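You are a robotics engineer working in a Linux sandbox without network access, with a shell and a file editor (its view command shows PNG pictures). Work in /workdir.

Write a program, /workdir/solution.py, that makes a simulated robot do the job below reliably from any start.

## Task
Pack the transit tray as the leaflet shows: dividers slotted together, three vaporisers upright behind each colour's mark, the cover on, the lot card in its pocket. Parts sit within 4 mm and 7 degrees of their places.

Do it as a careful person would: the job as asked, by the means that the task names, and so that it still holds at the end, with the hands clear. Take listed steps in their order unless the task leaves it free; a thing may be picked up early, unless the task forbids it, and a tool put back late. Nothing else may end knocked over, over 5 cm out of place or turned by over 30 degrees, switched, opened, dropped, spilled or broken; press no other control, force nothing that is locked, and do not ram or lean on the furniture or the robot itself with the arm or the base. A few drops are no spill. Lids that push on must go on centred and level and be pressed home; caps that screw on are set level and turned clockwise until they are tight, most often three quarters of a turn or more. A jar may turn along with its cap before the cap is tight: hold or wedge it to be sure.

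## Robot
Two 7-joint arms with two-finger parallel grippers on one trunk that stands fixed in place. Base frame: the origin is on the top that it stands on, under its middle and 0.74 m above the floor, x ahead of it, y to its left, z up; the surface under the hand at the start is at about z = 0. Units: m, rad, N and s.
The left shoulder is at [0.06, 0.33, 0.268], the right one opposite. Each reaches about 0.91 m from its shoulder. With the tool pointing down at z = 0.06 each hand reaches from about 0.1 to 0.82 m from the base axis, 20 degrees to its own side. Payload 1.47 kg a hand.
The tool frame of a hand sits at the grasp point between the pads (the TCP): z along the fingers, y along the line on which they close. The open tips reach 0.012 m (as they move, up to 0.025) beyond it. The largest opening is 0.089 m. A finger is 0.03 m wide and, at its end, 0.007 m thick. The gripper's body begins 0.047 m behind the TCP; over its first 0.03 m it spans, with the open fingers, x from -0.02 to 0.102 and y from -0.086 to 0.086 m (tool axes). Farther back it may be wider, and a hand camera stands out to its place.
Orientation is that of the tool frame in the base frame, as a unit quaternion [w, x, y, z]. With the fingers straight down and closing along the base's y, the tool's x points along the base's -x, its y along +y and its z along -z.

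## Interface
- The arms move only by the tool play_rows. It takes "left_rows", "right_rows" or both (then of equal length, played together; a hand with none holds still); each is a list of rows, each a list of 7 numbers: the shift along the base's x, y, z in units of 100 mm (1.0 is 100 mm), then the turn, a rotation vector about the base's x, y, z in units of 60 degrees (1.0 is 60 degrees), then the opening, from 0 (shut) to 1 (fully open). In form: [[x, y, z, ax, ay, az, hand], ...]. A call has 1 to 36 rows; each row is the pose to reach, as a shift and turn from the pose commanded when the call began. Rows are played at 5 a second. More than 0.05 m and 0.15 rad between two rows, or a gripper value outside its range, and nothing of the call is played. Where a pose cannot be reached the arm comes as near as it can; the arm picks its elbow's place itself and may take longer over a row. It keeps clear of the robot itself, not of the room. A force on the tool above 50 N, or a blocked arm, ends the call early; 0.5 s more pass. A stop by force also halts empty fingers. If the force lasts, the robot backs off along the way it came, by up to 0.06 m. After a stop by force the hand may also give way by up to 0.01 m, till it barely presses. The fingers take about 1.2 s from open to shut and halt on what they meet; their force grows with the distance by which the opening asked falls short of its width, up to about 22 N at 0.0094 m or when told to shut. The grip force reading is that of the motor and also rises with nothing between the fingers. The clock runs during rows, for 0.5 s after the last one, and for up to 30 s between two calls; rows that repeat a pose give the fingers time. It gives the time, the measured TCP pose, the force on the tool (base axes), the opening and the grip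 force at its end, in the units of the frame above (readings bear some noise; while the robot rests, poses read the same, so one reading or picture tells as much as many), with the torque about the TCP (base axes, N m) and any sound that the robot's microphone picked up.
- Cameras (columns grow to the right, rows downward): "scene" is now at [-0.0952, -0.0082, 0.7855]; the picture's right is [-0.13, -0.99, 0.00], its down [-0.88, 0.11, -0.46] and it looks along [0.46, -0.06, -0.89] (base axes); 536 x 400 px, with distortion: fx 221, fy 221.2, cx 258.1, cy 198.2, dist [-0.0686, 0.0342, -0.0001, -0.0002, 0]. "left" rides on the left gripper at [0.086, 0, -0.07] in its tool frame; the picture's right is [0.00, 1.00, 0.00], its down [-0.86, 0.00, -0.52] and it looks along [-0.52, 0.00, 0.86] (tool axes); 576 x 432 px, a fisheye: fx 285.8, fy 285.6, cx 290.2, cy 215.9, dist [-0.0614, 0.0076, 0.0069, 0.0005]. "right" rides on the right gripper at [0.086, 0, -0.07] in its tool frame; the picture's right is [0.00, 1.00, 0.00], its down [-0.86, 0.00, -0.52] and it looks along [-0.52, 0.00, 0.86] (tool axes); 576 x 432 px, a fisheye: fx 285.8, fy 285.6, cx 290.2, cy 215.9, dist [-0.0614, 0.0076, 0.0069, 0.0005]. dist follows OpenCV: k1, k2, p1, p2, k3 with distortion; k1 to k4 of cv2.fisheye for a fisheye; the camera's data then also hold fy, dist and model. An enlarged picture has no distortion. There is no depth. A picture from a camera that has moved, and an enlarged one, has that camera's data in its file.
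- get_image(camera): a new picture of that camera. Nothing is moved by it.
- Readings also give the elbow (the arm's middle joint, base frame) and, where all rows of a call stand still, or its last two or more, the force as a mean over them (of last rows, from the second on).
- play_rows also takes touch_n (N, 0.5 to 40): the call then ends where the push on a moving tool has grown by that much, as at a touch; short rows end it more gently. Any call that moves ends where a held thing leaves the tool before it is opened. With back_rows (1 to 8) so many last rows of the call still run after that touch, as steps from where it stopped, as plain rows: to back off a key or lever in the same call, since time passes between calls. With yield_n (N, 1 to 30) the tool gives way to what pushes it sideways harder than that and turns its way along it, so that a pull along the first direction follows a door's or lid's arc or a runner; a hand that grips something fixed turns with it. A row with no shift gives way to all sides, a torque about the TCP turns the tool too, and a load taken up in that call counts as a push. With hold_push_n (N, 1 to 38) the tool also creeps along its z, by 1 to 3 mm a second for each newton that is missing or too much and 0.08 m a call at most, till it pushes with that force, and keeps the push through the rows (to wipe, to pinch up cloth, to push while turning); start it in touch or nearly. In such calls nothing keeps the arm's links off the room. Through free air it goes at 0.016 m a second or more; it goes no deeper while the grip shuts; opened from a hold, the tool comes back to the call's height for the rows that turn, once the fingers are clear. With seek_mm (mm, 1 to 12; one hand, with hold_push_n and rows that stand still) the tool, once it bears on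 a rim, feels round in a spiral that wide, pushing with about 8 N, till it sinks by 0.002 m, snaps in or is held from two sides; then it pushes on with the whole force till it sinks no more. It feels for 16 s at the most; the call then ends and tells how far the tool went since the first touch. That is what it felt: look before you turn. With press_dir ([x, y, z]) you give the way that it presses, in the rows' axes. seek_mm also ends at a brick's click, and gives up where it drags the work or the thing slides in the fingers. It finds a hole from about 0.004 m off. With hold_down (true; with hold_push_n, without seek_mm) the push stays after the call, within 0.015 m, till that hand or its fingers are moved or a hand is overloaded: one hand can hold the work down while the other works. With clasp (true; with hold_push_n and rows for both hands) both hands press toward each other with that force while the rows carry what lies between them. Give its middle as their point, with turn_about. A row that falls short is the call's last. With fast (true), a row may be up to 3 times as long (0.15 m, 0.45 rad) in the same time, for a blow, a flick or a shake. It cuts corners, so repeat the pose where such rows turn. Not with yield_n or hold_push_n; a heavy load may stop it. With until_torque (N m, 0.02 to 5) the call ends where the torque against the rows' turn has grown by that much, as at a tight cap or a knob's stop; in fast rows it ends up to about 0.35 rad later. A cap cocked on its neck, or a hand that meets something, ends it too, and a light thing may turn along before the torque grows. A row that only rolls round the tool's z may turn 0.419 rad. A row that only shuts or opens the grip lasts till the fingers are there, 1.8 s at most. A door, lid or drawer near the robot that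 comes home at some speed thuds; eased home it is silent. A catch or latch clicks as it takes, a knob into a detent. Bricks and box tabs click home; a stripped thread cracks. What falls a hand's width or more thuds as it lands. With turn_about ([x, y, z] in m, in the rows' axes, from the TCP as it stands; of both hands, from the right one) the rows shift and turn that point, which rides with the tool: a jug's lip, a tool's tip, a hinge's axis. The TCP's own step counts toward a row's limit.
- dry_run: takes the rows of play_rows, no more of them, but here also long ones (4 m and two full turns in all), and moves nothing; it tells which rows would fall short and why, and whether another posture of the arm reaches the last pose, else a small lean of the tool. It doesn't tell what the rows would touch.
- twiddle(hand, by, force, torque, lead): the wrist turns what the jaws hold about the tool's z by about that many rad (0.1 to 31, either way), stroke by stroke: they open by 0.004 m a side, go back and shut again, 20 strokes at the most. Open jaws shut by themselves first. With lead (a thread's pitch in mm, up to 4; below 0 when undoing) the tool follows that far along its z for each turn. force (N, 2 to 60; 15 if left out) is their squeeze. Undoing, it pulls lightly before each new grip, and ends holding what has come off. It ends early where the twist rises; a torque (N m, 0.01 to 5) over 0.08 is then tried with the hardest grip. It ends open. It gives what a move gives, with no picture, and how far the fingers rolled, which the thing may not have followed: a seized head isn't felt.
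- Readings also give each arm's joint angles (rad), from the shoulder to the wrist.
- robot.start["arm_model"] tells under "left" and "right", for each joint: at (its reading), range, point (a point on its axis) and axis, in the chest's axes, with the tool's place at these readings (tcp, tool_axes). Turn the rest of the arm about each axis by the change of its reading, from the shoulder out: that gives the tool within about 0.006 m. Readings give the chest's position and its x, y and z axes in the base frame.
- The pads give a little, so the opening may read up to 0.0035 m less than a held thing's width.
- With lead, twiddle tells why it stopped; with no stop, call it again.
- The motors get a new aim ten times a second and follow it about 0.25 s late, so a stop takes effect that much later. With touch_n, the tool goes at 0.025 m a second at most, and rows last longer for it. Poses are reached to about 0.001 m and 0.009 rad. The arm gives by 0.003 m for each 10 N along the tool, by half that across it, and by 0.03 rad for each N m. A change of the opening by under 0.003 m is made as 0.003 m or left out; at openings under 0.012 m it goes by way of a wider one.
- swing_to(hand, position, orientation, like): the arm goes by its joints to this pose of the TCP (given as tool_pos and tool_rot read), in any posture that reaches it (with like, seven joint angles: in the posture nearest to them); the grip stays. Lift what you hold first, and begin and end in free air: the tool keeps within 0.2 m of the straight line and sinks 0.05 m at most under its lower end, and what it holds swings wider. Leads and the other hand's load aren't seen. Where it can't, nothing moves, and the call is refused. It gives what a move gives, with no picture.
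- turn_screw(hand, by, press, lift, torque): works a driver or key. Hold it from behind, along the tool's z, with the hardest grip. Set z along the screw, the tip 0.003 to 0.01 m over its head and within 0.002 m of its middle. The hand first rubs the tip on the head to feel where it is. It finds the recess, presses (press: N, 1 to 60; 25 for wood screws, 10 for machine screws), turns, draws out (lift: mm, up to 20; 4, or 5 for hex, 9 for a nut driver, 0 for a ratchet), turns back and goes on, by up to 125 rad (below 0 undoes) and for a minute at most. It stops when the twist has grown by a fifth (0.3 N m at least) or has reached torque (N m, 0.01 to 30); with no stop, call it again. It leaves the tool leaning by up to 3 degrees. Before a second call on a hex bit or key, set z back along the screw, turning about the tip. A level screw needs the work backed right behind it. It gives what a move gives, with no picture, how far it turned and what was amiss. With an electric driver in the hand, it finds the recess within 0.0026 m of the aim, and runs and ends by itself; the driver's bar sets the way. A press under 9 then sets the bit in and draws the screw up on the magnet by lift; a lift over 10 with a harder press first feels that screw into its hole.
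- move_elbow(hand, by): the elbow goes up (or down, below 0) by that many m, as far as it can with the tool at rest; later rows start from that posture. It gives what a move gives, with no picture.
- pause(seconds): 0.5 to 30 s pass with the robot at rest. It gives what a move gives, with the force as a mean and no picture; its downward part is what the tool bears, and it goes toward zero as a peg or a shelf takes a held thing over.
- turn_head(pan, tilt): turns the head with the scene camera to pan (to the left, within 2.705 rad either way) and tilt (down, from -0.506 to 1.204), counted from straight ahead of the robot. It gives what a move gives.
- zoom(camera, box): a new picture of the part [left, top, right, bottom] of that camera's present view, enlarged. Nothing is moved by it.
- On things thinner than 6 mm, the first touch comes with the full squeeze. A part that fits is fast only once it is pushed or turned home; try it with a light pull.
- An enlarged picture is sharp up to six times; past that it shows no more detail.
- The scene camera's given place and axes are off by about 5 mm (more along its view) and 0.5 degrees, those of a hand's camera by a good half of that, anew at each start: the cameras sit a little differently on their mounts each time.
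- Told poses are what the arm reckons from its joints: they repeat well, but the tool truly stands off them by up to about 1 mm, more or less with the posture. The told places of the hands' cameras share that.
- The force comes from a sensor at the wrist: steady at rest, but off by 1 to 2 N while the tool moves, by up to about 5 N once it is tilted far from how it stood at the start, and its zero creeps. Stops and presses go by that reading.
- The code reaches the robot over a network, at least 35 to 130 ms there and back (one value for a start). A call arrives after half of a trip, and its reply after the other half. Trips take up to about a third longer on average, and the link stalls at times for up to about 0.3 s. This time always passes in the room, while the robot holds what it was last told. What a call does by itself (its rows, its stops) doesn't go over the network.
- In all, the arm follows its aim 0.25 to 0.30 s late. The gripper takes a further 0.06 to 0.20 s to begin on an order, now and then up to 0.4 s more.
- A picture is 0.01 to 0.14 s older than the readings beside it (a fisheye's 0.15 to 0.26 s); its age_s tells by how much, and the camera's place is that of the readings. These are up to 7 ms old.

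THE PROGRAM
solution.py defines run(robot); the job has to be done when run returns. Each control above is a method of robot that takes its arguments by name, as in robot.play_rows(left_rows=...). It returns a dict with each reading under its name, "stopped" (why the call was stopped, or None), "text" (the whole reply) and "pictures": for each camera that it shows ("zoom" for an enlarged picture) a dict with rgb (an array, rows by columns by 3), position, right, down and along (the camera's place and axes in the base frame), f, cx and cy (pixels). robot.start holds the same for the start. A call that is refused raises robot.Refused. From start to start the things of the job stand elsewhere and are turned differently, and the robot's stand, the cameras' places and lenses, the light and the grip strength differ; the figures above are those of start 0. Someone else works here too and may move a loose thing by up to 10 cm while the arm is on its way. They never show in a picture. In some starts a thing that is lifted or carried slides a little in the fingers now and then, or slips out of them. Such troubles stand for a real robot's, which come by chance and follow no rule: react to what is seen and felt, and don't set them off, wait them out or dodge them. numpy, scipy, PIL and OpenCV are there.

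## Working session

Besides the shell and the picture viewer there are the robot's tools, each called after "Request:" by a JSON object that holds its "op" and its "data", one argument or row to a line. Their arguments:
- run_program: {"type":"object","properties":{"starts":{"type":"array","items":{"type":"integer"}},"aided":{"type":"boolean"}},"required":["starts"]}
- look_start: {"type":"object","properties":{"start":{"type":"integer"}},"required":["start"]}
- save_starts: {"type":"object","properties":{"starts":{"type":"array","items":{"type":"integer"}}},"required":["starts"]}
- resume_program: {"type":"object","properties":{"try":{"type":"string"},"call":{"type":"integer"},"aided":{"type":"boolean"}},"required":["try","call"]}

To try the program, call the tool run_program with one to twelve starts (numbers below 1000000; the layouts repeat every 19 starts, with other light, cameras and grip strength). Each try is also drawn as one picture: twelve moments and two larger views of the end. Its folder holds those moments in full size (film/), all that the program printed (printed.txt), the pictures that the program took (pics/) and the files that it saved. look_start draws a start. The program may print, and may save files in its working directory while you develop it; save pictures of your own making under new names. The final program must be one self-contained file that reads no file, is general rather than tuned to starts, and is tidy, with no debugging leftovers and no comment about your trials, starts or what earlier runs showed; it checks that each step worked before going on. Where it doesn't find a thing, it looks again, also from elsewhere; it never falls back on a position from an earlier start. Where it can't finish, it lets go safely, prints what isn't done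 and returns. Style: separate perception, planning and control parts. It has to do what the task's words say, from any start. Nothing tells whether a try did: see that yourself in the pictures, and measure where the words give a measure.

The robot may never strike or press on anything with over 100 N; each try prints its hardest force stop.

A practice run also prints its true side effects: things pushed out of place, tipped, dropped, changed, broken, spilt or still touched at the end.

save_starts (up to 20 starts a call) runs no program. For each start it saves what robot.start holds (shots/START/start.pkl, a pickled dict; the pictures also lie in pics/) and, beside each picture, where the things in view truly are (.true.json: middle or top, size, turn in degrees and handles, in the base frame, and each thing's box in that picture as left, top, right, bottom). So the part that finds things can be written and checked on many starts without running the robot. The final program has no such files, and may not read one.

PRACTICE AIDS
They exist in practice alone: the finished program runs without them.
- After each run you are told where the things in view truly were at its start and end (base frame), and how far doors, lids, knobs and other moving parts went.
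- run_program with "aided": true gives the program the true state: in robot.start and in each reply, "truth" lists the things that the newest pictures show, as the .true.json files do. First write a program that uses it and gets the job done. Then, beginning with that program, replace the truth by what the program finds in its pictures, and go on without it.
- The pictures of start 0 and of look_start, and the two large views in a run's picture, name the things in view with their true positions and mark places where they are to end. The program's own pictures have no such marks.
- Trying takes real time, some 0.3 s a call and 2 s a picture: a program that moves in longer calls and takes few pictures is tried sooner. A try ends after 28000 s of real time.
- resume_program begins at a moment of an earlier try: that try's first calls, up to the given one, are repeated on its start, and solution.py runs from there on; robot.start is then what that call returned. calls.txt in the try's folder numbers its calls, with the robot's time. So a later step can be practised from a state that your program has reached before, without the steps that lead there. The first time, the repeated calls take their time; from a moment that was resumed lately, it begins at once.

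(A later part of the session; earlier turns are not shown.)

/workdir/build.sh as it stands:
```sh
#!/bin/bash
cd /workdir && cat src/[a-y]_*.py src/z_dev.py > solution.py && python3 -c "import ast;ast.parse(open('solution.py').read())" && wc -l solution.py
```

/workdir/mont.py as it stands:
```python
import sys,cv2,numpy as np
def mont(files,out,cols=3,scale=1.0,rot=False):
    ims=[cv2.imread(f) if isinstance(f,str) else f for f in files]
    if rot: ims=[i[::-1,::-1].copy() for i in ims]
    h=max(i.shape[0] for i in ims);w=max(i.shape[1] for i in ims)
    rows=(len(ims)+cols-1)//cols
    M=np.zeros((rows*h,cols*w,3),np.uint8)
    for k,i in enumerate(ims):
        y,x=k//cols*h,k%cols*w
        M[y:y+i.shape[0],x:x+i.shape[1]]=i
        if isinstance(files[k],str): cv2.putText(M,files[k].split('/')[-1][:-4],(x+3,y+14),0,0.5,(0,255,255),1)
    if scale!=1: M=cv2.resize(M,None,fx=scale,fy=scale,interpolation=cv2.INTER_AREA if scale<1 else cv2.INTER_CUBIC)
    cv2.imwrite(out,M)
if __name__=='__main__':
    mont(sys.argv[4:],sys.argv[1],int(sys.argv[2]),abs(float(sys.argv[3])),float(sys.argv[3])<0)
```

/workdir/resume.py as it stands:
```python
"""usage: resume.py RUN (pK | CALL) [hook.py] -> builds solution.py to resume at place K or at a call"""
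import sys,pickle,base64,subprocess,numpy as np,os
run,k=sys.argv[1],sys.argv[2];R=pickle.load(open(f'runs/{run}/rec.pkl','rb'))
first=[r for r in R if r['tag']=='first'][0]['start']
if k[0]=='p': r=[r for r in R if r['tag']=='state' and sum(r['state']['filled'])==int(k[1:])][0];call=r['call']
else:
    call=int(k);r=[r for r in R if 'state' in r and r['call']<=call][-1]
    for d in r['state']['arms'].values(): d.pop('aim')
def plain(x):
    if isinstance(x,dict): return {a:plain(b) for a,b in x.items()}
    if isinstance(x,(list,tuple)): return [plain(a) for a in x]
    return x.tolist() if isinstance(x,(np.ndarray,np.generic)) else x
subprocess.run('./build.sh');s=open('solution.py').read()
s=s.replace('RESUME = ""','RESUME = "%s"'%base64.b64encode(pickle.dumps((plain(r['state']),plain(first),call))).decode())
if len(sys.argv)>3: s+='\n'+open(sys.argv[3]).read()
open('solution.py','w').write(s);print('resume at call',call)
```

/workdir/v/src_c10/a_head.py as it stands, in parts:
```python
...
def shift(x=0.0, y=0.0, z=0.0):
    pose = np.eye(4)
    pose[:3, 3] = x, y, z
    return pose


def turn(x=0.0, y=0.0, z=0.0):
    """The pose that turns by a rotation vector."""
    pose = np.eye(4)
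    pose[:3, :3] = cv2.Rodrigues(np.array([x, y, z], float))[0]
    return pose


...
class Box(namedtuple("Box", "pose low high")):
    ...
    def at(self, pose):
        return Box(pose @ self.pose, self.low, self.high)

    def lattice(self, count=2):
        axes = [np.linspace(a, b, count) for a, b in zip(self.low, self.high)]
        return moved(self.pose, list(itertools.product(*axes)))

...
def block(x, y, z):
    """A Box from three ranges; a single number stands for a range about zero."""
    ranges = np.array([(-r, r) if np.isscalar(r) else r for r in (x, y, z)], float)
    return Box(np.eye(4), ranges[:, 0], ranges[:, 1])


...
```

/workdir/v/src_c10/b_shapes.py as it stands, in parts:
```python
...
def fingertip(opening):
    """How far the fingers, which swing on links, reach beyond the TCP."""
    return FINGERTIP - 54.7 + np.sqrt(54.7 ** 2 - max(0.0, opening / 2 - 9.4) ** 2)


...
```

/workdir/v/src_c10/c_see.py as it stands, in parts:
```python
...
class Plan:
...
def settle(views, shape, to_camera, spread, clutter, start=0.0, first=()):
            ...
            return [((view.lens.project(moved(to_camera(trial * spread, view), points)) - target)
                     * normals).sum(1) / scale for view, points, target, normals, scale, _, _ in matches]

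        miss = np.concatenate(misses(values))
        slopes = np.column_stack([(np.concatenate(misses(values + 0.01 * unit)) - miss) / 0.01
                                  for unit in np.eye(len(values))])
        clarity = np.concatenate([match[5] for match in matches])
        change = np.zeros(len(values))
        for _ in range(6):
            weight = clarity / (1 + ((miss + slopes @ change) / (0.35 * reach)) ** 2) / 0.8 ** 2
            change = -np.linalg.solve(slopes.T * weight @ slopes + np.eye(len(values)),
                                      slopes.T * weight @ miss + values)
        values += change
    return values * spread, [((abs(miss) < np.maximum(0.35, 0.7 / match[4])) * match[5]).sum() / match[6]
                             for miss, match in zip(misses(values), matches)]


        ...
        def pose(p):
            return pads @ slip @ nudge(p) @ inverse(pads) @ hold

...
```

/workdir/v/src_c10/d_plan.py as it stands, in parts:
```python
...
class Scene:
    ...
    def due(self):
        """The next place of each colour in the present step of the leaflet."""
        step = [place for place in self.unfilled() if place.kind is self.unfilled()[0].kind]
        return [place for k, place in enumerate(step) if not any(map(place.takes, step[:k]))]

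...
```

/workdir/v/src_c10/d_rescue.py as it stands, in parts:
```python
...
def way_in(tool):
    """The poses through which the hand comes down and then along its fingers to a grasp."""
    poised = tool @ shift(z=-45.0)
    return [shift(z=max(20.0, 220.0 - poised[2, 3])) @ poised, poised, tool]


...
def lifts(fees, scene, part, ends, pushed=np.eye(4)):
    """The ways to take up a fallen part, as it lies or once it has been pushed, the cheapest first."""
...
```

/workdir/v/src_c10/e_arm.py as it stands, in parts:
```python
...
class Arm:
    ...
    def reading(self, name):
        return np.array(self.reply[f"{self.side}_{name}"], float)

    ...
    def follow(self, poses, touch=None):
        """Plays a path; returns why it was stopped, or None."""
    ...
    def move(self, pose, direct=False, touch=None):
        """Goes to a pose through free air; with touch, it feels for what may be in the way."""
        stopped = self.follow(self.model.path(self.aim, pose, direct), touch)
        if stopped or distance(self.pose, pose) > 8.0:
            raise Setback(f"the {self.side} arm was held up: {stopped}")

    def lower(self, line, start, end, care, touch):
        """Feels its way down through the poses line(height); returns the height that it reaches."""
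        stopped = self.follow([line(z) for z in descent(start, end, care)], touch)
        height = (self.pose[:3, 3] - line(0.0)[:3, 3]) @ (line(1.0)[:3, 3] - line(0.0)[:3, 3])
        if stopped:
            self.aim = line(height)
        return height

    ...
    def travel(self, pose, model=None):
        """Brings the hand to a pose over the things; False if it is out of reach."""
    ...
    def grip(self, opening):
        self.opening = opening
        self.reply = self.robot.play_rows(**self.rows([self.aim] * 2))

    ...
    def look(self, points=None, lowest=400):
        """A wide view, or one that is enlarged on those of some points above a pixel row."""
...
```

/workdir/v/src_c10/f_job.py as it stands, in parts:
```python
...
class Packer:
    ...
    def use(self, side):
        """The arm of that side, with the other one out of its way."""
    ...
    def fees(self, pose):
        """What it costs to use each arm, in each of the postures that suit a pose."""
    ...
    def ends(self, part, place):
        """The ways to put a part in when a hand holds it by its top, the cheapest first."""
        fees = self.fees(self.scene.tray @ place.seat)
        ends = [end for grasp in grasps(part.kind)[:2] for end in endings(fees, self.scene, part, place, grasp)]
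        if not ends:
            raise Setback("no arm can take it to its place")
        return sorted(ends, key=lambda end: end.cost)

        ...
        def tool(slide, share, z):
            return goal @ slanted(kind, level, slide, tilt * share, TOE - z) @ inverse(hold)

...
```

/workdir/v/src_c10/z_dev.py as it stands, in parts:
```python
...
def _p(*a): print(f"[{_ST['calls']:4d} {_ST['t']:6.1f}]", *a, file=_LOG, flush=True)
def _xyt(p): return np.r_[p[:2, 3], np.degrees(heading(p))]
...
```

```bash
cd /workdir && grep -B6 -A16 "SETBACK" runs/033_start106/log.txt | cut -c1-200 | head -80;  grep -B4 -A12 "SETBACK" runs/033_start110/log.txt | cut -c1-200 | head -60
```

```text
[ 179  293.9] confirm [-1.6 -0.3  0.2] q 1.00
[ 179  293.9] ===== short divider
[ 184  300.5] route left 0.0 cost 0.1 w 2.6 grasp [454.5 -69.6 -88. ] tilt 0 
[ 187  302.9] examine  short divider [454.6 -70.3 -90.2] moved [ 0.1 -0.7 -2.2] q 0.97
[ 190  311.4] gripped 2.4 24.3 [0.9 0.  0.7]
[ 191  313.1] STOP play_rows stopped in row 6 (left hand): the held thing left the tool; the commanded pose is now the measured one
[ 191  313.1] SETBACK the left arm was held up: stopped in row 6 (left hand): the held thing left the tool; the commanded pose is now the measured one
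[ 219  344.9] survey 8 tray [ 283.7 -101.6  -97.2] s(455,-70) s(479,-70) l(503,-71) c(318,-315) p(464,256) p(366,173) p(195,259) o(478,166) o(240,155) o(171,26) w(376,77) w(315,176) w(198,124) t(361,2
[ 219  344.9] ===== short divider
[ 223  362.8] route right 0.0 cost 0.1 w 2.6 grasp [454.6 -70.3  89.8] tilt 0 
[ 226  366.1] examine  short divider [453.4 -69.6 -90.5] moved [-1.2  0.8 -0.2] q 0.98
[ 229  374.7] gripped 2.4 24.8 [-0.4  0.2 -0.3]
[ 233  381.7] sight hold [ 0.6  0.2  0.  -0.  -0.   0.1] q 0.81 tray [-1.7 -2.8 -0.1] q 0.79
[ 237  387.6] sight hold [ 0.1 -0.1  0.  -0.  -0.   0.1] q 0.90 tray [ 0.2  0.3 -0.1] q 0.82
[ 240  394.4]   toe  at [-1.3  0.  13.5 -0.1  6.2 -0.2] F [ 0.  -0.2 -0.3] T [ 5.   0.6 -0. ] w 2.4
[ 241  395.8]   slid  at [ 0.8  0.2 13.7 -0.1  6.2 -0.2] F [-0.2  0.2 -0.1] T [-0.9 -1.1 -0. ] w 2.4
[ 242  398.4]   heel  at [ 1.6  0.2  8.3  0.1  0.2 -0.1] F [-0.3 -0.   0.1] T [ 1.6 -4.8 -0. ] w 2.4
[ 243  400.8]   lowered  at [ 0.   0.1  0.   0.1  0.2 -0.1] F [-0.1  0.1 -0.4] T [ 2.4 -2.7 -0. ] w 2.4
[ 248  413.4] pressed True 0.3 [-0.2 -0.1  0.6]
[ 251  416.0] confirm [ 0.8  0.3 -0.3] q 1.00
[ 251  416.0] ===== short divider
[ 256  422.3] route right 0.0 cost 0.1 w 2.6 grasp [478.6 -70.4  89.8] tilt 0 
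[ 259  424.8] examine  short divider [477.1 -69.6 -90.6] moved [-1.5  0.8 -0.3] q 0.98
--
[ 375  637.6] confirm [-0.7 -0.3 -0.1] q 0.98
[ 375  637.6] ===== orange vaporiser
[ 380  647.6] route left 0.0 cost 0.2 w 10.6 grasp [477.5 165.8 107.8] tilt 0 
[ 383  650.2] examine orange vaporiser [478.  165.7 -72.6] moved [ 0.5 -0.1 -0.4] q 0.94
[ 386  656.0] gripped 10.8 27.8 [-0.1  0.5  0.7]
[ 387  657.5] STOP play_rows stopped in row 5 (left hand): the held thing left the tool; the commanded pose is now the measured one
[ 387  657.5] SETBACK the left arm was held up: stopped in row 5 (left hand): the held thing left the tool; the commanded pose is now the measured one
[ 415  690.2] survey 8 tray [ 282.3 -102.6  -97.3] l(501,-70) c(318,-315) o(476,165) o(240,156) w(376,77) w(315,176) w(198,124) t(361,252) t(287,66) t(266,257)
[ 415  690.2] ===== orange vaporiser
[ 420  714.7] route left 0.0 cost 0.7 w 10.6 grasp [475.8 164.6 107.8] tilt 0 
[ 423  717.6] examine orange vaporiser [476.2 163.4 -73.4] moved [ 0.3 -1.2 -1.2] q 0.95
[ 426  723.6] gripped 10.8 27.5 [-0.1  0.4  0.9]
[ 430  729.9] sight hold [-0.   0.1 -0.   0.   0.   0. ] q 0.96 tray [-0.7  0.5  0. ] q 0.76
[ 432  740.3]   lowered  at [-0.5 -0.3  0.3  0.   0.2  0.1] F [-1.7 -1.   4.9] T [-5.  -0.6  2. ] w 10.8
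[ 436  744.2] confirm [-0.5 -0.4 -0.1] q 0.95
[ 436  744.2] ===== orange vaporiser
[ 441  753.7] route left 0.0 cost 1.0 w 10.6 grasp [240.4 155.8 -95.8] tilt 0 
[ 444  756.2] examine orange vaporiser [238.8 155.5  88.9] moved [-1.6 -0.3  4.7] q 0.91
[ 447  762.1] gripped 10.8 28.4 [0.  0.6 1.1]
[ 451  767.8] sight hold [ 0.1 -0.3 -0.  -0.2  0.   0.1] q 0.81 tray [ 0.8 -0.3 -0.1] q 0.81
[ 453  774.9]   lowered STOP at [-0.5 -0.9 46.7 -0.2  0.   0. ] F [ 0.7 -0.1  1.7] T [-3.4 10.7  3. ] w 10.8
[ 457  778.7] sight hold [-0.9  0.1 -1.4  0.   1.1 -0. ] q 0.93 tray [ 0. -0. -0.] q 0.79
[ 459  789.5]   lowered  at [-0.3 -0.5 -0.5 -0.1  0.1  0.1] F [1.7 0.9 4.2] T [1.5 4.2 1. ] w 10.8
--
[ 505  866.3] confirm [-0.1 -0.2 -0.2] q 0.96
[ 505  866.3] ===== white vaporiser
[ 510  872.8] route left 0.0 cost 0.0 w 10.6 grasp [198.3 123.8 -84.2] tilt 0 
[ 513  875.4] examine white vaporiser [196.1 123.6 -83.9] moved [-2.2 -0.1  0.3] q 0.85
[ 516  881.2] gripped 10.8 28.0 [-0.1  0.3  1.2]
[ 517  882.4] STOP play_rows stopped in row 4 (left hand): the held thing left the tool; the commanded pose is now the measured one
[ 517  882.4] SETBACK the left arm was held up: stopped in row 4 (left hand): the held thing left the tool; the commanded pose is now the measured one
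[ 545  914.9] survey 8 tray [ 282.6 -102.2  -97.4] l(501,-70) c(318,-315) w(198,124) t(361,252) t(288,67) t(267,257)
[ 545  914.9] ===== white vaporiser
[ 550  932.6] route left 0.0 cost 0.5 w 10.6 grasp [197.5 124.2 -84.2] tilt 0 
[ 553  936.3] examine white vaporiser [194.7 123.8 -85.6] moved [-2.8 -0.3 -1.4] q 0.84
[ 556  942.2] gripped 10.8 28.4 [-0.1  0.6  0.9]
[ 560  948.0] sight hold [-0.2 -0.1  0.  -0.  -0.  -0. ] q 0.90 tray [ 0.1 -0.2  0.1] q 0.68
[ 562  958.7]   lowered STOP at [0.1 0.5 0.5 0.1 0.1 0.1] F [-0.9 -0.3  1.7] T [ 0.6 -5.   2. ] w 10.8
[ 566  962.1] confirm [ 0.3 -0.3 -0. ] q 0.97
[ 566  962.1] ===== teal vaporiser
[ 571  975.9] route left 0.0 cost 0.4 w 10.6 grasp [360.8 252.1 119.8] tilt 0 
[ 574  978.6] examine teal vaporiser [361.4 252.6 -60.4] moved [ 0.5  0.6 -0.2] q 0.90
[ 577  984.6] gripped 10.8 27.9 [-0.1  0.4  1. ]
[ 581  991.7] sight hold [-0.8  0.2 -0.1  0.1  0.  -0.1] q 0.80 tray [-1.5 -0.1 -0. ] q 0.68
[ 583 1002.5]   lowered  at [-0.1  1.  -0.1  0.1  0.2 -0. ] F [-1.1 -0.7  4.3] T [-2.7  5.7  2. ] w 10.8
[ 587 1006.4] confirm [ 0.4  0.4 -0.6] q 0.89
[ 587 1006.4] ===== teal vaporiser
[ 108  180.7] route right 2.8 cost 0.9 w 2.6 grasp [ 392.6 -238.7  -76. ] tilt 0 
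[ 111  183.1] examine  long divider [ 392.  -240.2  -74.8] moved [-0.5 -1.5  1.2] q 0.92
[ 114  191.7] gripped 2.3 25.0 [-0.4  0.1 -0.1]
[ 115  193.0] STOP play_rows stopped in row 5 (right hand): the held thing left the tool; the commanded pose is now the measured one
[ 115  193.0] SETBACK the right arm was held up: stopped in row 5 (right hand): the held thing left the tool; the commanded pose is now the measured one
[ 144  228.1] survey 8 tray [ 244.5 -289.5 -105.6] l(392,-240) s(415,-234) s(438,-228) s(462,-221) l(485,-215) c(242,-522) p(377,-35) p(453,44) p(140,25) o(480,-82) o(217,-115) o(227,-25) w(363,-108) 
[ 144  228.1] ===== long divider
[ 149  251.8] route right 2.8 cost 1.4 w 2.6 grasp [ 392.  -240.2  -74.8] tilt 0 
[ 152  255.1] examine  long divider [ 391.8 -239.9  -74.8] moved [-0.2  0.3  0. ] q 0.89
[ 155  264.1] gripped 2.3 25.0 [-0.3  0.4 -0.4]
[ 159  269.3] sight hold [ 0.6 -0.1  0.   0.   0.   0. ] q 0.78 tray [ 0.7  0.2 -0. ] q 0.75
[ 163  275.6] sight hold [ 0.1  0.   0.  -0.   0.   0. ] q 0.76 tray [ 0.1  0.1 -0.1] q 0.79
[ 166  280.5]   toe  at [-1.2  0.4 33.7  0.1  4.1 -0.1] F [-0.3 -0.4 -0.3] T [ 6.9 -2.2  1. ] w 2.3
[ 167  281.9]   slid  at [ 0.4  0.1 33.5  0.2  4.2 -0.1] F [-1.6 -0.1 -0.1] T [7.  0.9 4. ] w 2.3
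[ 168  284.5]   heel  at [ 1.1  0.1 27.9  0.2  0.1  0. ] F [-1.1 -0.5 -0.6] T [4.7 5.5 0. ] w 2.3
[ 169  287.2]   lowered  at [-0.1 -0.1 -0.2  0.1 -0.1  0. ] F [ 0.8 -1.7  7.5] T [-1. 33. -2.] w 2.3
[ 174  300.4] pressed True 0.2 [-0.5  0.4  0.8]
--
[ 399  701.0] examine orange vaporiser [225.2 -25.4 -88.3] moved [-1.4 -0.8 -4. ] q 0.91
[ 402  707.0] gripped 10.9 27.8 [ 0.2  0.6 -0.6]
[ 404  710.6] STOP play_rows stopped in row 7 (right hand): the held thing left the tool; the commanded pose is now the measured one
[ 404  710.6] SOUND ['heard: thud']
[ 404  710.6] SETBACK the right arm was held up: stopped in row 7 (right hand): the held thing left the tool; the commanded pose is now the measured one
[ 432  744.2] survey 8 tray [ 248.4 -289.9 -106. ] l(483,-215) c(242,-522) o(227,-113) w(363,-108) w(282,-41) w(416,-114) t(315,-133) t(390,66) t(228,52)
[ 432  744.2] ===== orange vaporiser
[ 437  768.4] route right 2.8 cost 1.3 w 10.6 grasp [ 226.7 -112.9  -95.8] tilt 0 
[ 440  771.3] examine orange vaporiser [ 225.1 -114.9   84.1] moved [-1.6 -2.  -0.1] q 0.97
[ 443  777.1] gripped 10.9 28.0 [ 0.4  0.2 -0.5]
[ 447  782.1] sight hold [ 0.3 -0.1  0.  -0.1  0.   0. ] q 0.82 tray [ 1.6 -0.2  0. ] q 0.76
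[ 449  792.9]   lowered STOP at [ 0.5 -0.   0.5  0.1 -0.1 -0.1] F [ 0.6 -0.  -0.1] T [3.8 8.4 1. ] w 10.9
[ 453  796.7] confirm [-0.7  0.2 -0.2] q 0.97
[ 453  796.7] ===== white vaporiser
[ 458  808.5] route right 2.8 cost 0.8 w 10.6 grasp [ 363.3 -108.3  -72.2] tilt 0 
[ 461  811.4] examine white vaporiser [ 361.2 -110.   -69.3] moved [-2.2 -1.6  2.9] q 0.95
[ 464  817.2] gripped 10.9 27.8 [ 0.3  0.6 -0.6]
--
[ 614 1091.6] examine  lot card [ 483.2 -214.7  -74.8] moved [-0.2  0.2  0. ] q 0.95
[ 617 1099.3] gripped 2.3 24.8 [ 0.3  0.4 -0.4]
[ 619 1103.3] STOP play_rows stopped in row 7 (right hand): the held thing left the tool; the commanded pose is now the measured one
[ 619 1103.3] SOUND ['heard: thud']
[ 619 1103.3] SETBACK the right arm was held up: stopped in row 7 (right hand): the held thing left the tool; the commanded pose is now the measured one
[ 647 1137.2] survey 8 tray [ 247.7 -291.3 -105.8] 
[ 672 1179.2] seek  lot card 4 mid [ 400.6 -242.2   18.9] z [-0.92, 0.39, -0.0] from guess 1 mm 179 deg q 0.97
[ 672 1179.2] ===== lot card
[ 672 1179.2] stray lot card 16 6.3
[ 678 1193.8] lift left 0.0 cost 6.3 w 60.0 gape 60.0 at [ 383.1 -234.8  -22.8] z 39 tilt 0 tips [ 0.   4.9 45. ] dir [0. 1. 0.]
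[ 682 1208.6] STOP play_rows stopped in row 1 (left hand): the held thing left the tool; the commanded pose is now the measured one
[ 684 1211.7] SETBACK the fingers missed it
[ 686 1215.1] SHORT left hand out of reach, approached as far as the arm can: row 7 (row 7: the arm is stretched; short by 0.008 m and 0.0 rad)
[ 687 1215.9] SHORT left hand out of reach, approached as far as the arm can: row 1 (row 1: the arm is stretched; short by 0.005 m and 0.0 rad)
[ 714 1245.0] survey 8 tray [ 247.7 -291.3 -105.8] 
[ 738 1282.1] seek  lot card 4 mid [ 402.6 -246.2   18.8] z [-0.93, 0.37, 0.0] from guess 2 mm 2 deg q 0.89
[ 738 1282.1] ===== lot card
[ 738 1282.1] stray lot card 28 7.1
[ 744 1297.2] lift right 0.0 cost 8.8 w 52.0 gape 52.0 at [ 399.9 -253.2 -111.5] z 40 tilt 0 tips [-7.7  3.5 26. ] dir [0. 1. 0.]
[ 748 1310.4] gripped 52.1 27.1 [-0.2  0.5  2.7]
[ 750 1314.3] STOP play_rows stopped in row 7 (right hand): the held thing left the tool; the commanded pose is now the measured one
[ 750 1314.3] SOUND ['heard: thud']
[ 750 1314.3] SETBACK the right arm was held up: stopped in row 7 (right hand): the held thing left the tool; the commanded pose is now the measured one
[ 778 1347.7] survey 8 tray [ 247.7 -291.3 -105.8] 
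```

```bash
cd /workdir && cat src/z_dev.py; cat h9.py; sed -n 80,120p runs/032_start17/calls.txt | cut -c1-150
```

```text
# ---------------- development recorder (not part of the final program)
import pickle as _pk, time as _tm, traceback as _tb, base64 as _b64
np.set_printoptions(precision=1, suppress=True, linewidth=200)
_LOG = open("log.txt", "w")
_REC = []
_ST = {"calls": 0, "t": 0.0, "pic": 0}
def _p(*a): print(f"[{_ST['calls']:4d} {_ST['t']:6.1f}]", *a, file=_LOG, flush=True)
def _xyt(p): return np.r_[p[:2, 3], np.degrees(heading(p))]
def _tw(p): return np.r_[p[:3, 3], np.degrees(rotation_between(np.eye(4), p))]
def _over(view, items, text):
    im = np.clip(view.rgb[:, :, ::-1] * 1.15, 0, 255).astype(np.uint8)
    for shape, pose, clutter in items:
        pts, px, nr, scale = visible_edges(view, shape, inverse(view.camera) @ pose, view.hand + list(clutter))
        if not len(px): continue
        off, _ = nearest_edges(view, px, nr, max(1.8, 0.6 * np.median(scale)))
        for (u, v), o, s in zip(px, off, scale):
            cv2.circle(im, (int(u * 16), int(v * 16)), 14, (0, 255, 0) if abs(o) < max(0.7, 0.35 * s) else (0, 0, 255), -1, cv2.LINE_AA, 4)
    cv2.putText(im, f"{_ST['calls']} {text}", (3, 14), 0, 0.5, (0, 255, 255), 1)
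    cv2.imwrite(f"o{_ST['calls']:04d}_{text.split()[0]}{len(_REC)}.jpg", im)
def _rec(tag, view, **kw):
    _REC.append(dict(tag=tag, call=_ST["calls"], pic=view.meta, tool=view.tool, camera=view.camera, opening=view.opening, bench=view.bench, truth=_ST.get("truth"), **kw))
_oldinit = View.__init__
def _vinit(self, picture, tool, opening, mount, bench):
    _oldinit(self, picture, tool, opening, mount, bench)
    self.meta = dict(picture, rgb=cv2.imencode(".png", picture["rgb"])[1].tobytes()); self.opening = opening
View.__init__ = _vinit
def _state(P):
    return dict(tray=P.scene.tray, rack=P.scene.rack, boards=[tuple(b) for b in P.scene.boards], busy=P.busy, loose=[(p.kind.name, p.pose, p.colour, p.slot, p.stray) for p in P.scene.loose],
                marks=[p.colour for p in P.scene.places if p.colour][::3], filled=[p.filled for p in P.scene.places],
                arms={s: dict(mount=a.mount, calibrated=a.calibrated, aim=a.aim, opening=a.opening, bench=a.bench) for s, a in P.arms.items()})
def _note(self, what, *a):
    if what == "calibrate":
        arm, mount, views, fit = a
        _p(what, arm.side, len(views), "mount", _tw(inverse(CAMERA_MOUNT) @ mount), "tray", _xyt(fit.pose), "q %.2f" % fit.quality)
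        for v in views:
            v.camera = v.tool @ mount; _rec("cal", v, state=_state(self)); _over(v, [(TRAY, fit.pose, self.scene.blocks(margin=2))], "cal")
    elif what == "examine":
        view, part, fit = a
        _p(what, part.colour, part.kind.name, _xyt(fit.pose), "moved", _xyt(fit.pose) - _xyt(part.pose), "q %.2f" % fit.quality)
        _rec(what, view, kind=part.kind.name, colour=part.colour, guess=part.pose, fit=tuple(fit), state=_state(self))
        _over(view, [(part.kind.shape, fit.pose, self.scene.blocks(but=part))], "examine %.2f" % fit.quality)
    elif what == "sight":
        view, kind, hold, part, tray, clutter, shape = a
        _p(what, "hold", _tw(inverse(hold) @ part.pose), "q %.2f" % part.quality, "tray", _xyt(inverse(self.scene.tray) @ tray.pose), "q %.2f" % tray.quality)
        _rec(what, view, kind=kind.name, hold=hold, part=tuple(part), tray=tuple(tray), state=_state(self))
        _over(view, [(kind.shape, view.tool @ part.pose, []), (shape, tray.pose, clutter)], "sight %.2f %.2f" % (part.quality, tray.quality))
    elif what in ("toe", "slid", "heel", "lowered"):
        st, arm, goal, hold = a; R = (goal[:3, :3]).T
        _p(" ", what, "STOP" if st else "", "at", _tw(inverse(goal) @ arm.pose @ hold), "F", R @ arm.reading("force"), "T", R @ arm.reading("wrist_torque") * 100, "w %.1f" % arm.width)
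    elif what == "confirm":
        view, place, fit, clutter = a
        _p(what, _xyt(inverse(self.scene.tray @ place.seat) @ fit.pose), "q %.2f" % fit.quality)
        _rec(what, view, place=self.scene.places.index(place), fit=tuple(fit), state=_state(self))
        _over(view, [(place.kind.shape, fit.pose, clutter)], "confirm %.2f" % fit.quality)
    elif what == "survey":
        _p(what, len(a[0]), "tray", _xyt(self.scene.tray), " ".join("%s(%.0f,%.0f)" % ((p.colour or p.kind.name)[0], *p.pose[:2, 3]) for p in self.scene.loose))
        for v in a[0]: _rec(what, v, state=_state(self))
    elif what == "seek":
        views, kind, colour, guess, fit, setting = a; mid = middle_of(kind, fit.pose)
        near = [t for t in _ST.get("truth") or [] if kind.name in t["name"] and np.linalg.norm(np.array(t.get("centre", t.get("top"))) * 1e3 - mid) < 30]
        _p(what, colour, kind.name, len(views), "mid", mid, "z", np.round(fit.pose[:3, 2], 2).tolist(), "from guess %.0f mm %.0f deg" % (np.linalg.norm(mid - middle_of(kind, guess)), np.degrees(np.linalg.norm(rotation_between(guess, fit.pose)))), "q %.2f" % fit.quality,
           *[("TRUE", (np.array(t.get("centre", t.get("top"))) * 1e3 - mid).round(1).tolist(), "tilt", t.get("tilt", 0), "vs %.0f" % np.degrees(np.arccos(np.clip(fit.pose[2, 2], -1, 1)))) for t in near[:1]])
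        for k, v in enumerate(views):
            _rec(what, v, kind=kind.name, colour=colour, guess=guess, fit=tuple(fit), setting=[[tuple(b) for b in s] for s in setting], extra=[tuple(b) for b in v.hand[9:]], state=_state(self))
            _over(v, [(kind.shape, fit.pose, setting.known)], "seek %.2f" % fit.quality)
    elif what == "lift":
        l, tool = a; _p(what, l.model.side, l.model.forearm, "cost %.1f w %.1f gape %.1f" % (l.cost, l.grasp.width, l.gape), "at", _xyt(tool), "z %.0f tilt %.0f" % (tool[2, 3], np.degrees(np.arccos(min(1, -tool[2, 2])))), "tips", moved(l.grasp.pose, (0, 0, FINGERTIP)), "dir", l.grasp.pose[:3, 2])
    elif what == "exchange":
        e, held = a; _p(what, "cost %.1f w %.1f" % (e.cost, e.grasp.width), "tips", moved(e.grasp.pose, (0, 0, FINGERTIP)), "dir", e.grasp.pose[:3, 2], "giver", (e.pose @ held.pose)[:3, 3], (e.pose @ held.pose)[:3, 2], "taker", (e.pose @ e.grasp.pose)[:3, 2])
    elif what == "start":
        _p("=====", a[0]); _REC.append(dict(tag="state", call=_ST["calls"], state=_state(self)))
    elif what in ("refused", "route"):
        r = a[0]; _p(what, r.model.side, r.model.forearm, "cost %.1f" % r.cost, "w", r.grasp.width, "grasp", _xyt(r.part.pose @ r.grasp.pose), "tilt %.0f" % np.degrees(np.arccos(min(1, -r.grasp.pose[2, 2]))), _ST.get("dry", "")[:200] if what == "refused" else "")
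    elif a and isinstance(a[0], View):
        _rec(what, a[0], state=_state(self)); _over(a[0], a[1], what); _p(what, *a[2:])
    else:
        _p(what, *[("%.1f" % x if isinstance(x, float) else x) for x in a])
Packer.note = _note
class _Spy:
    def __init__(s, r): s._r = r; s.start = r.start; s.Refused = r.Refused
    def __getattr__(s, n):
        f = getattr(s._r, n)
        def g(**k):
            try: o = f(**k)
            except s._r.Refused as e:
                _ST["dry"] = str(e); _p("REFUSED", n, str(e)[:200]); raise
            _ST["calls"] += 1; _ST["t"] = o.get("time_s", _ST["t"])
            if n == "dry_run":
                _ST["dry"] = o["text"]
                if "every row is in reach" not in o["text"]: _p("DRY", list(k), " ".join(o["text"].split())[:330])
            if n == "play_rows" and "short" in o["text"] and not o.get("stopped"): _p("SHORT", [l for l in o["text"].split("\n") if "short" in l][0][:200])
            if n in ("zoom", "get_image") and "truth" in o: _ST["truth"] = o["truth"].get("things") if isinstance(o["truth"], dict) else o["truth"]
            if o.get("stopped") and "as much as was asked" not in str(o["stopped"]): _p("STOP", n, o["stopped"])
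            if n != "dry_run" and ("sound" in o["text"].lower() or "heard" in o["text"].lower()): _p("SOUND", [l for l in o["text"].split("\n") if "sound" in l.lower() or "heard" in l.lower()])
            return o
        return g
def _resume(robot):
    st, first, call = _pk.loads(_b64.b64decode(RESUME))
    _ST["calls"] = call
    _REC.append(dict(tag="first", start={**first, "pictures": {k: dict(v) for k, v in first["pictures"].items()}}))
    for side in ("left", "right"): first["pictures"][side]["rgb"] = np.zeros((432, 576, 3), np.uint8)
    robot.start = {**first, **{k: v for k, v in robot.start.items() if k != "pictures"}, "arm_model": first["arm_model"]}
    P = Packer(robot); K = {k.name: k for k in (LONG, SHORT, CARD, VAPORISER, COVER)}
    P.scene.tray, P.busy = np.array(st["tray"]), st["busy"]
    P.scene.loose = [Part(K[n], np.array(p), *c) for n, p, *c in st["loose"]]; P.scene.rack = None if st.get("rack") is None else np.array(st["rack"]); P.scene.places = packing_list(st["marks"])
    if st.get("boards"): P.scene.boards = [Box(*map(np.array, b)) for b in st["boards"]]
    elif P.scene.rack is not None: P.scene.furnish(P.scene.rack)
    for p, f in zip(P.scene.places, st["filled"]): p.filled = f
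    for side, d in st["arms"].items():
        for k, v in d.items(): setattr(P.arms[side], k, np.array(v) if isinstance(v, list) else v)
        if P.arms[side].reading("joint angles")[4] > 1.8: P.arms[side].model = P.arms[side].rolled_over
    RESUME_HOOK(P)
def _snap(P, name, point, half=45):
    """zoomed head camera picture round a point"""
    robot = P.arms["left"].robot
    if "scene" not in _ST: _ST["scene"] = robot.get_image(camera="scene")["pictures"]["scene"]
    p = _ST["scene"]; d = np.array(point) / 1e3 - p["position"]
    u, v = p["cx"] + p["f"] * (d @ p["right"]) / (d @ p["along"]), p["cy"] + p["f"] * (d @ p["down"]) / (d @ p["along"])
    im = robot.zoom(camera="scene", box=[int(u - half), int(v - half * .75), int(u + half), int(v + half * .75)])["pictures"]["zoom"]["rgb"]
    cv2.imwrite(f"x{_ST['calls']:04d}_{name}.jpg", im[:, :, ::-1])
def RESUME_HOOK(P): P.fill()
RESUME = ""
_run = run
def run(robot):
    t0 = _tm.time()
    if not RESUME: _REC.append(dict(tag="first", start={**robot.start, "pictures": {k: dict(v, rgb=None) for k, v in robot.start["pictures"].items()}}))
    try:
        if RESUME: _resume(_Spy(robot))
        else: _run(_Spy(robot))
    except Exception:
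        _p(_tb.format_exc()); print(_tb.format_exc().strip().split("\n")[-1])
    _p("end; real %.0f s" % (_tm.time() - t0))
    _pk.dump(_REC, open("rec.pkl", "wb"))
def RESUME_HOOK(P):
    sc = P.scene; arm = P.use("right")
    mid = np.array([387.6, -163.5, 2.6]); yaw0 = np.radians(-154)
    def where():
        arm.look()
        t = [t for t in _ST["truth"] if "short" in t["name"] and t["centre"][2] < 0.01]
        return (t[0]["centre"], t[0]["yaw"]) if t else None
    for lean, force, way, swing in (((0, 0), 4.0, (0, -10), 0), ((0, 0), 12.0, (0, -10), 0), ((0.15, 0), 5.0, (0, -8), 0), ((0, 0.15), 5.0, (0, 8), 0), ((0, 0), 5.0, (0, 0), -0.3)):
        tool = shift(*mid) @ shift(-4, -8) @ turn(z=np.radians(-75)) @ turn(*lean) @ shift(-15 * np.sign(lean[1]), 7 * np.sign(lean[0]), FINGERTIP) @ POINT_DOWN
        arm.travel(way_in(tool)[0]); arm.grip(0.0); a = where()
        arm.move(way_in(tool)[1], True, 8.0)
        z = arm.lower(lambda z: tool @ shift(z=-z), 45.0, -4.0, (4.0, -2.0), 2.5)
        c = moved(arm.aim, (0, 0, FINGERTIP)); F = []
        arm.follow([arm.aim] * 5, hold_push_n=force, press_dir=[0, 0, -1]); F.append(arm.reading("force"))
        arm.follow([shift(*c) @ shift(way[0] * t, way[1] * t) @ turn(z=swing * t) @ shift(*-c) @ arm.aim for t in np.linspace(0, 1, 12)], hold_push_n=force, press_dir=[0, 0, -1]); F.append(arm.reading("force"))
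        arm.move(arm.aim @ shift(z=-45.0), True); arm.move(way_in(tool)[0], True)
        print(lean, force, way, swing, "z %.1f" % z, F, a, where())
80 143.6 s play_rows
81 145.5 s play_rows
82 147.3 s play_rows
83 149.0 s play_rows
84 150.1 s pause
85 150.2 s zoom
86 151.4 s play_rows
87 155.5 s play_rows
88 156.6 s pause
89 156.7 s zoom
90 158.0 s play_rows
91 159.0 s play_rows
92 161.9 s play_rows
93 163.3 s play_rows
94 166.0 s play_rows
95 168.9 s play_rows
96 170.0 s play_rows
97 171.8 s play_rows
98 173.3 s play_rows
99 174.3 s play_rows
100 181.4 s play_rows
101 183.1 s play_rows
102 184.2 s pause
103 184.3 s zoom
104 186.7 s play_rows
105 188.1 s swing_to
106 188.2 s dry_run
107 190.1 s play_rows
108 190.2 s dry_run
109 191.6 s play_rows
110 192.7 s pause
111 192.8 s zoom
112 194.3 s play_rows
113 200.2 s play_rows
114 201.5 s play_rows
115 203.3 s play_rows
116 205.6 s play_rows
117 206.7 s pause
118 206.8 s zoom
119 208.1 s play_rows
120 212.1 s play_rows
```

```bash
cd /workdir && sed -n 405,424p runs/032_start17/calls.txt | cut -c1-150; cat > h10.py <<'E'
def RESUME_HOOK(P):
    sc = P.scene; part = [p for p in sc.loose if p.stray][0]; place = sc.due()[0]
    L = lifts(P.fees(part.pose), sc, part, P.ends(part, place)); lift = [l for l in L if l.model.side == "right"][0]
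    arm = P.use("right"); above, poised, tool = way_in(lift.tool); _p(_xyt(tool), tool[2, 3]); arm.travel(above)
    arm.grip(58.0); arm.move(poised, True)
    for k, (cmd, back) in enumerate(((0.0, 0.0), (43.0, 0.0), (0.0, 0.0), (43.0, 0.0), (0.0, -0.6), (43.0, -0.6), (0.0, 0.0), (43.0, 0.0))):
        arm.grip(58.0); arm.move(tool @ shift(z=-12.0), True)
        short = arm.lower(lambda z: tool @ shift(z=-z), 12.0, -0.5, (8.0, 2.0), 2.5); st = bool(arm.reply["stopped"])
        if st: arm.move(arm.aim @ shift(z=fingertip(58.0) - fingertip(46.0) - 0.1), True)
        if back: arm.follow([arm.aim @ shift(z=-back)] * 2)
        arm.grip(cmd); low = arm.aim
        _p("TRY", k, cmd, back, "short %.2f" % short, st, "z %.2f" % arm.pose[2, 3], "w %.1f" % arm.width, arm.reading("grasp_force"), arm.reading("force"))
        lost = arm.follow([shift(z=z) @ low for z in (3, 8, 14, 20, 20)]); up = arm.aim
        for j in range(4):
            if lost: break
            v = arm.look(block(30, 35, (15, 25)).at(arm.pose).lattice()); cv2.imwrite(f"x{k}_{j}.png", v.rgb[:, :, ::-1].astype(np.uint8))
            lost = arm.follow([shift(8 * np.sin(t), 8 * np.cos(t) - 8) @ up @ turn(x=0.12 * np.sin(t)) for t in np.linspace(0, 4 * np.pi, 25)])
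            _p("   ", j, "w %.2f" % arm.width, arm.reading("grasp_force"), lost)
        _p("  lost" if lost else "  kept")
        arm.follow([shift(z=z) @ low for z in (14, 8, 3, 1, 1)])
E
python3 resume.py 032_start17 408 h10.py
```

```text
405 730.1 s play_rows
406 731.3 s play_rows
407 732.4 s pause
408 732.7 s zoom
409 735.3 s play_rows
410 737.7 s swing_to
411 737.8 s dry_run
412 739.2 s play_rows
413 739.3 s dry_run
414 742.0 s play_rows
415 748.6 s play_rows
416 752.9 s play_rows
417 754.9 s play_rows
418 757.1 s play_rows
419 759.4 s play_rows
420 760.8 s play_rows
421 763.0 s swing_to
422 764.1 s play_rows
423 766.3 s play_rows
424 768.7 s swing_to
2575 solution.py
resume at call 408
```

Request:
{"op": "resume_program", "data": {
  "try": "032_start17",
  "call": 408
}}

```text
start 17: the program ran to its end; ended at 960 s after 116 calls; force stops 0; side effects: none; picture: runs/034_start17/film.png
truly, at the start (base frame, m): transit tray middle [0.279, -0.306, 0.019], turned -98.0 degrees; long divider middle [0.382, -0.27, 0.027], turned -90.0 degrees; long divider middle [0.406, -0.27, 0.027], turned -90.0 degrees; short divider middle [0.43, -0.27, 0.027], turned -90.0 degrees; short divider middle [0.454, -0.27, 0.027], turned -90.0 degrees; short divider middle [0.478, -0.27, 0.027], turned -90.0 degrees; lot card middle [0.502, -0.27, 0.03], turned -90.0 degrees; pink vaporiser middle [0.497, -0.059, 0.055], turned -106.0 degrees; pink vaporiser middle [0.353, -0.047, 0.055], turned -77.0 degrees; pink vaporiser middle [0.124, 0.045, 0.055], turned -100.0 degrees; orange vaporiser middle [0.411, -0.025, 0.055], turned -119.0 degrees; orange vaporiser middle [0.104, -0.232, 0.055], turned -73.0 degrees; orange vaporiser middle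 [0.241, -0.071, 0.055], turned 175.0 degrees; white vaporiser middle [0.246, -0.151, 0.055], turned -52.0 degrees; white vaporiser middle [0.463, -0.171, 0.055], turned -87.0 degrees; white vaporiser middle [0.351, -0.11, 0.055], turned -105.0 degrees
truly, at the end (base frame, m): transit tray middle [0.281, -0.308, 0.019], turned -98.0 degrees; long divider middle [0.296, -0.303, 0.027], turned -98.0 degrees; long divider middle [0.268, -0.299, 0.027], turned -98.0 degrees; short divider middle [0.282, -0.301, 0.027], turned -8.0 degrees; short divider middle [0.391, -0.175, 0.001], turned -155.0 degrees; short divider middle [0.288, -0.259, 0.027], turned -9.0 degrees; lot card middle [0.5, -0.27, 0.03], turned -90.0 degrees; pink vaporiser middle [0.497, -0.059, 0.055], turned -106.0 degrees; pink vaporiser middle [0.353, -0.047, 0.055], turned -77.0 degrees; pink vaporiser middle [0.124, 0.045, 0.055], turned -100.0 degrees; orange vaporiser middle [0.411, -0.025, 0.055], turned -119.0 degrees; orange vaporiser middle [0.104, -0.232, 0.055], turned -73.0 degrees; orange vaporiser middle [0.241, -0.071, 0.055], turned 175.0 degrees; white vaporiser middle [0.246, -0.151, 0.055], turned -52.0 degrees; white vaporiser middle [0.463, -0.171, 0.055], turned -87.0 degrees; white vaporiser middle [0.2, 0.016, 0.055], turned -108.0 degrees
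```

```bash
cd /workdir; cut -c1-200 runs/034_start17/log.txt; ls runs/034_start17/x*
```

```text
[ 408    0.0] [ 394.5 -160.2   25.5] 23.282355332633315
[ 418  750.9] TRY 0 0.0 0.0 short -0.28 False z 23.40 w 46.0 27.2 [-0.7 -0.1  0.3]
[ 422  759.4]     0 w 46.00 26.8 None
[ 425  762.6] STOP play_rows stopped in row 8 (right hand): the held thing left the tool; the commanded pose is now the measured one
[ 425  762.6]     1 w 26.80 1.3 stopped in row 8 (right hand): the held thing left the tool; the commanded pose is now the measured one
[ 425  762.6]   lost
[ 431  773.4] TRY 1 43.0 0.0 short 0.42 True z 26.00 w 42.8 0.1 [ 0.  -0.6  0.7]
[ 435  781.9]     0 w 42.40 0.0 None
[ 438  788.9]     1 w 42.40 0.0 None
[ 441  795.7]     2 w 42.40 0.0 None
[ 444  802.6]     3 w 42.40 0.0 None
[ 444  802.6]   kept
[ 449  812.0] TRY 2 0.0 0.0 short 0.32 False z 26.70 w 0.0 22.1 [-1.3  2.8  6.4]
[ 450  813.1] STOP play_rows stopped in row 4 (right hand): the held thing left the tool; the commanded pose is now the measured one
[ 450  813.1]   lost
[ 456  825.0] TRY 3 43.0 0.0 short 0.72 True z 26.20 w 43.2 0.7 [0.8 0.3 2.4]
[ 460  833.5]     0 w 42.80 0.1 None
[ 463  840.4]     1 w 42.80 0.1 None
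[ 466  847.2]     2 w 42.80 0.1 None
[ 469  854.1]     3 w 42.80 0.0 None
[ 469  854.1]   kept
[ 476  865.9] TRY 4 0.0 -0.6 short 0.42 True z 26.50 w 0.0 22.1 [-2.4  1.1  6.2]
[ 477  866.9] STOP play_rows stopped in row 3 (right hand): the held thing left the tool; the commanded pose is now the measured one
[ 477  866.9]   lost
[ 484  878.1] TRY 5 43.0 -0.6 short 0.32 True z 25.80 w 43.2 1.4 [ 0.3 -1.3  3.1]
[ 488  886.7]     0 w 42.80 0.2 None
[ 491  893.5]     1 w 42.80 0.1 None
[ 494  900.4]     2 w 42.80 0.0 None
[ 497  907.4]     3 w 42.80 0.1 None
[ 497  907.4]   kept
[ 503  917.7] TRY 6 0.0 0.0 short 0.42 True z 26.60 w 0.0 22.1 [-0.7  0.7  3.2]
[ 504  918.8] STOP play_rows stopped in row 3 (right hand): the held thing left the tool; the commanded pose is now the measured one
[ 504  918.8]   lost
[ 510  929.3] TRY 7 43.0 0.0 short 0.22 True z 26.30 w 43.6 0.3 [ 0.  -0.8  1. ]
[ 514  937.8]     0 w 43.20 0.1 None
[ 517  944.7]     1 w 43.20 0.0 None
[ 520  951.5]     2 w 43.20 0.1 None
[ 523  958.4]     3 w 43.20 0.1 None
[ 523  958.4]   kept
[ 524  960.1] end; real 172 s
runs/034_start17/x0_0.png
runs/034_start17/x0_1.png
runs/034_start17/x1_0.png
runs/034_start17/x1_1.png
runs/034_start17/x1_2.png
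runs/034_start17/x1_3.png
runs/034_start17/x3_0.png
runs/034_start17/x3_1.png
runs/034_start17/x3_2.png
runs/034_start17/x3_3.png
runs/034_start17/x5_0.png
runs/034_start17/x5_1.png
runs/034_start17/x5_2.png
runs/034_start17/x5_3.png
runs/034_start17/x7_0.png
runs/034_start17/x7_1.png
runs/034_start17/x7_2.png
runs/034_start17/x7_3.png
```

```bash
cd /workdir && python3 mont.py v/x.png 2 1.5 runs/034_start17/x0_0.png runs/034_start17/x0_1.png
```

```text
(no output)
```

View /workdir/v/x.png

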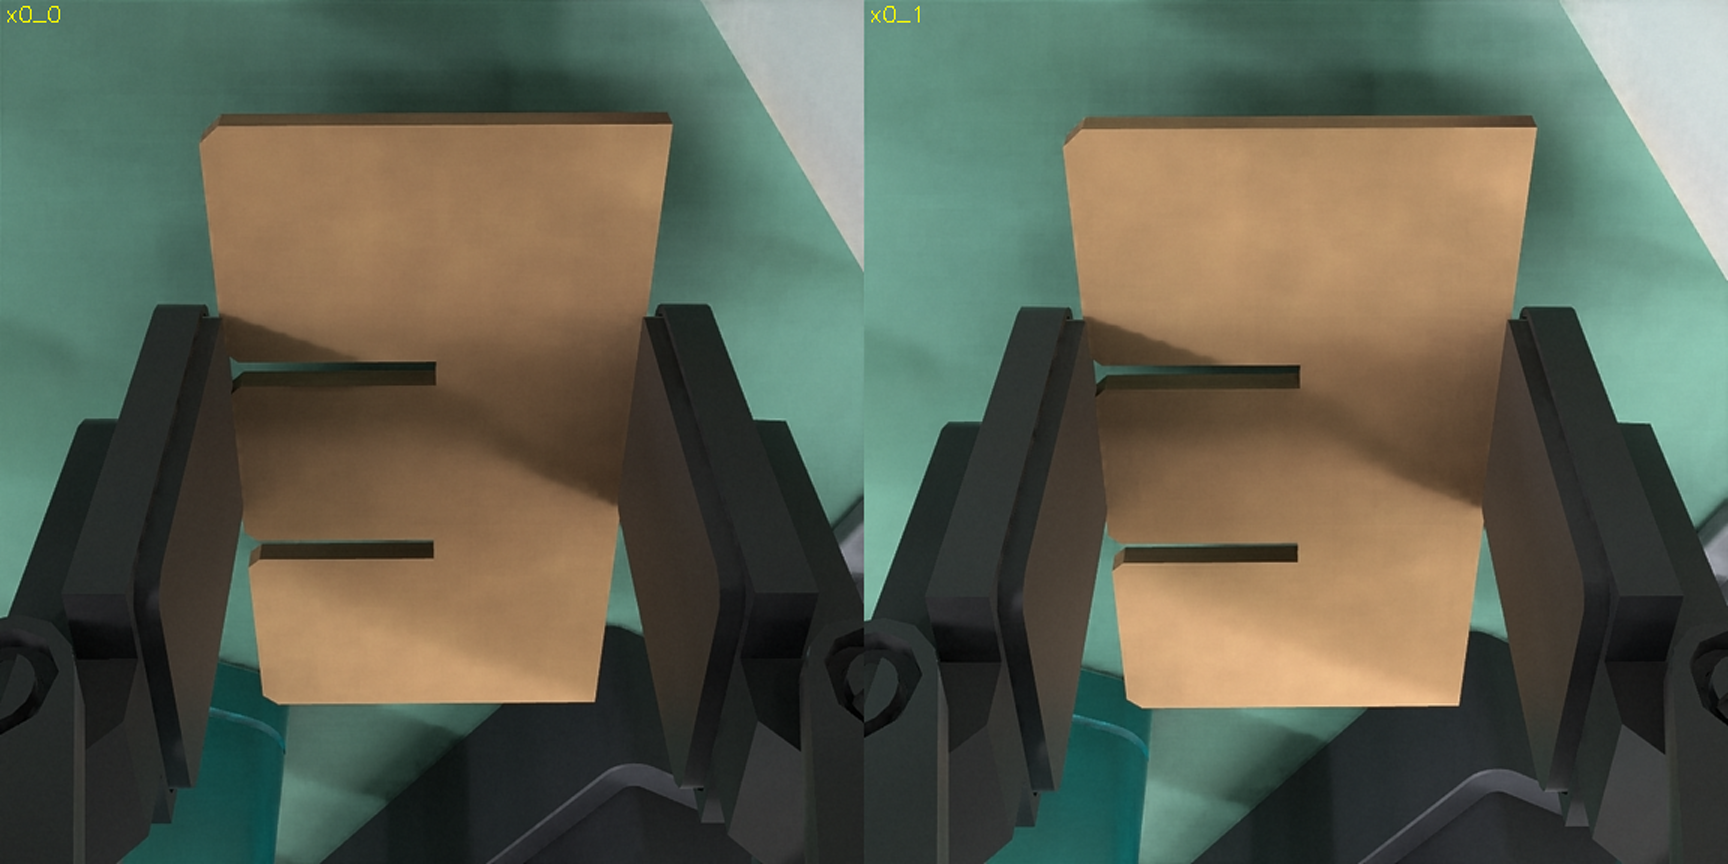

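```bash
cd /workdir && python3 - <<'E'
s=open('h10.py').read()
s=s.replace("((0.0, 0.0), (43.0, 0.0), (0.0, 0.0), (43.0, 0.0), (0.0, -0.6), (43.0, -0.6), (0.0, 0.0), (43.0, 0.0))","((44.0, 0.0), (44.0, 0.0), (42.0, 0.0), (0.0, 0.0), (0.0, 0.0))")
s=s.replace("range(4)","range(6)").replace('''_p("  lost" if lost else "  kept")''','''_p("  lost" if lost else "  kept")
        if lost: return''')
open('h10.py','w').write(s)
E
python3 resume.py 032_start17 408 h10.py
```

```text
2575 solution.py
resume at call 408
```

Request:
{"op": "resume_program", "data": {
  "try": "032_start17",
  "call": 408
}}

```text
start 17: the program ran to its end; ended at 821 s after 44 calls; force stops 0; side effects: none; picture: runs/035_start17/film.png
truly, at the start (base frame, m): transit tray middle [0.279, -0.306, 0.019], turned -98.0 degrees; long divider middle [0.382, -0.27, 0.027], turned -90.0 degrees; long divider middle [0.406, -0.27, 0.027], turned -90.0 degrees; short divider middle [0.43, -0.27, 0.027], turned -90.0 degrees; short divider middle [0.454, -0.27, 0.027], turned -90.0 degrees; short divider middle [0.478, -0.27, 0.027], turned -90.0 degrees; lot card middle [0.502, -0.27, 0.03], turned -90.0 degrees; pink vaporiser middle [0.497, -0.059, 0.055], turned -106.0 degrees; pink vaporiser middle [0.353, -0.047, 0.055], turned -77.0 degrees; pink vaporiser middle [0.124, 0.045, 0.055], turned -100.0 degrees; orange vaporiser middle [0.411, -0.025, 0.055], turned -119.0 degrees; orange vaporiser middle [0.104, -0.232, 0.055], turned -73.0 degrees; orange vaporiser middle [0.241, -0.071, 0.055], turned 175.0 degrees; white vaporiser middle [0.246, -0.151, 0.055], turned -52.0 degrees; white vaporiser middle [0.463, -0.171, 0.055], turned -87.0 degrees; white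 vaporiser middle [0.351, -0.11, 0.055], turned -105.0 degrees
truly, at the end (base frame, m): transit tray middle [0.281, -0.308, 0.019], turned -98.0 degrees; long divider middle [0.296, -0.303, 0.027], turned -98.0 degrees; long divider middle [0.268, -0.299, 0.027], turned -98.0 degrees; short divider middle [0.282, -0.301, 0.027], turned -8.0 degrees; short divider middle [0.391, -0.161, 0.001], turned -151.0 degrees; short divider middle [0.288, -0.259, 0.027], turned -9.0 degrees; lot card middle [0.5, -0.27, 0.03], turned -90.0 degrees; pink vaporiser middle [0.497, -0.059, 0.055], turned -106.0 degrees; pink vaporiser middle [0.353, -0.047, 0.055], turned -77.0 degrees; pink vaporiser middle [0.124, 0.045, 0.055], turned -100.0 degrees; orange vaporiser middle [0.411, -0.025, 0.055], turned -119.0 degrees; orange vaporiser middle [0.104, -0.232, 0.055], turned -73.0 degrees; orange vaporiser middle [0.241, -0.071, 0.055], turned 175.0 degrees; white vaporiser middle [0.246, -0.151, 0.055], turned -52.0 degrees; white vaporiser middle [0.463, -0.171, 0.055], turned -87.0 degrees; white vaporiser middle [0.2, 0.016, 0.055], turned -108.0 degrees
```

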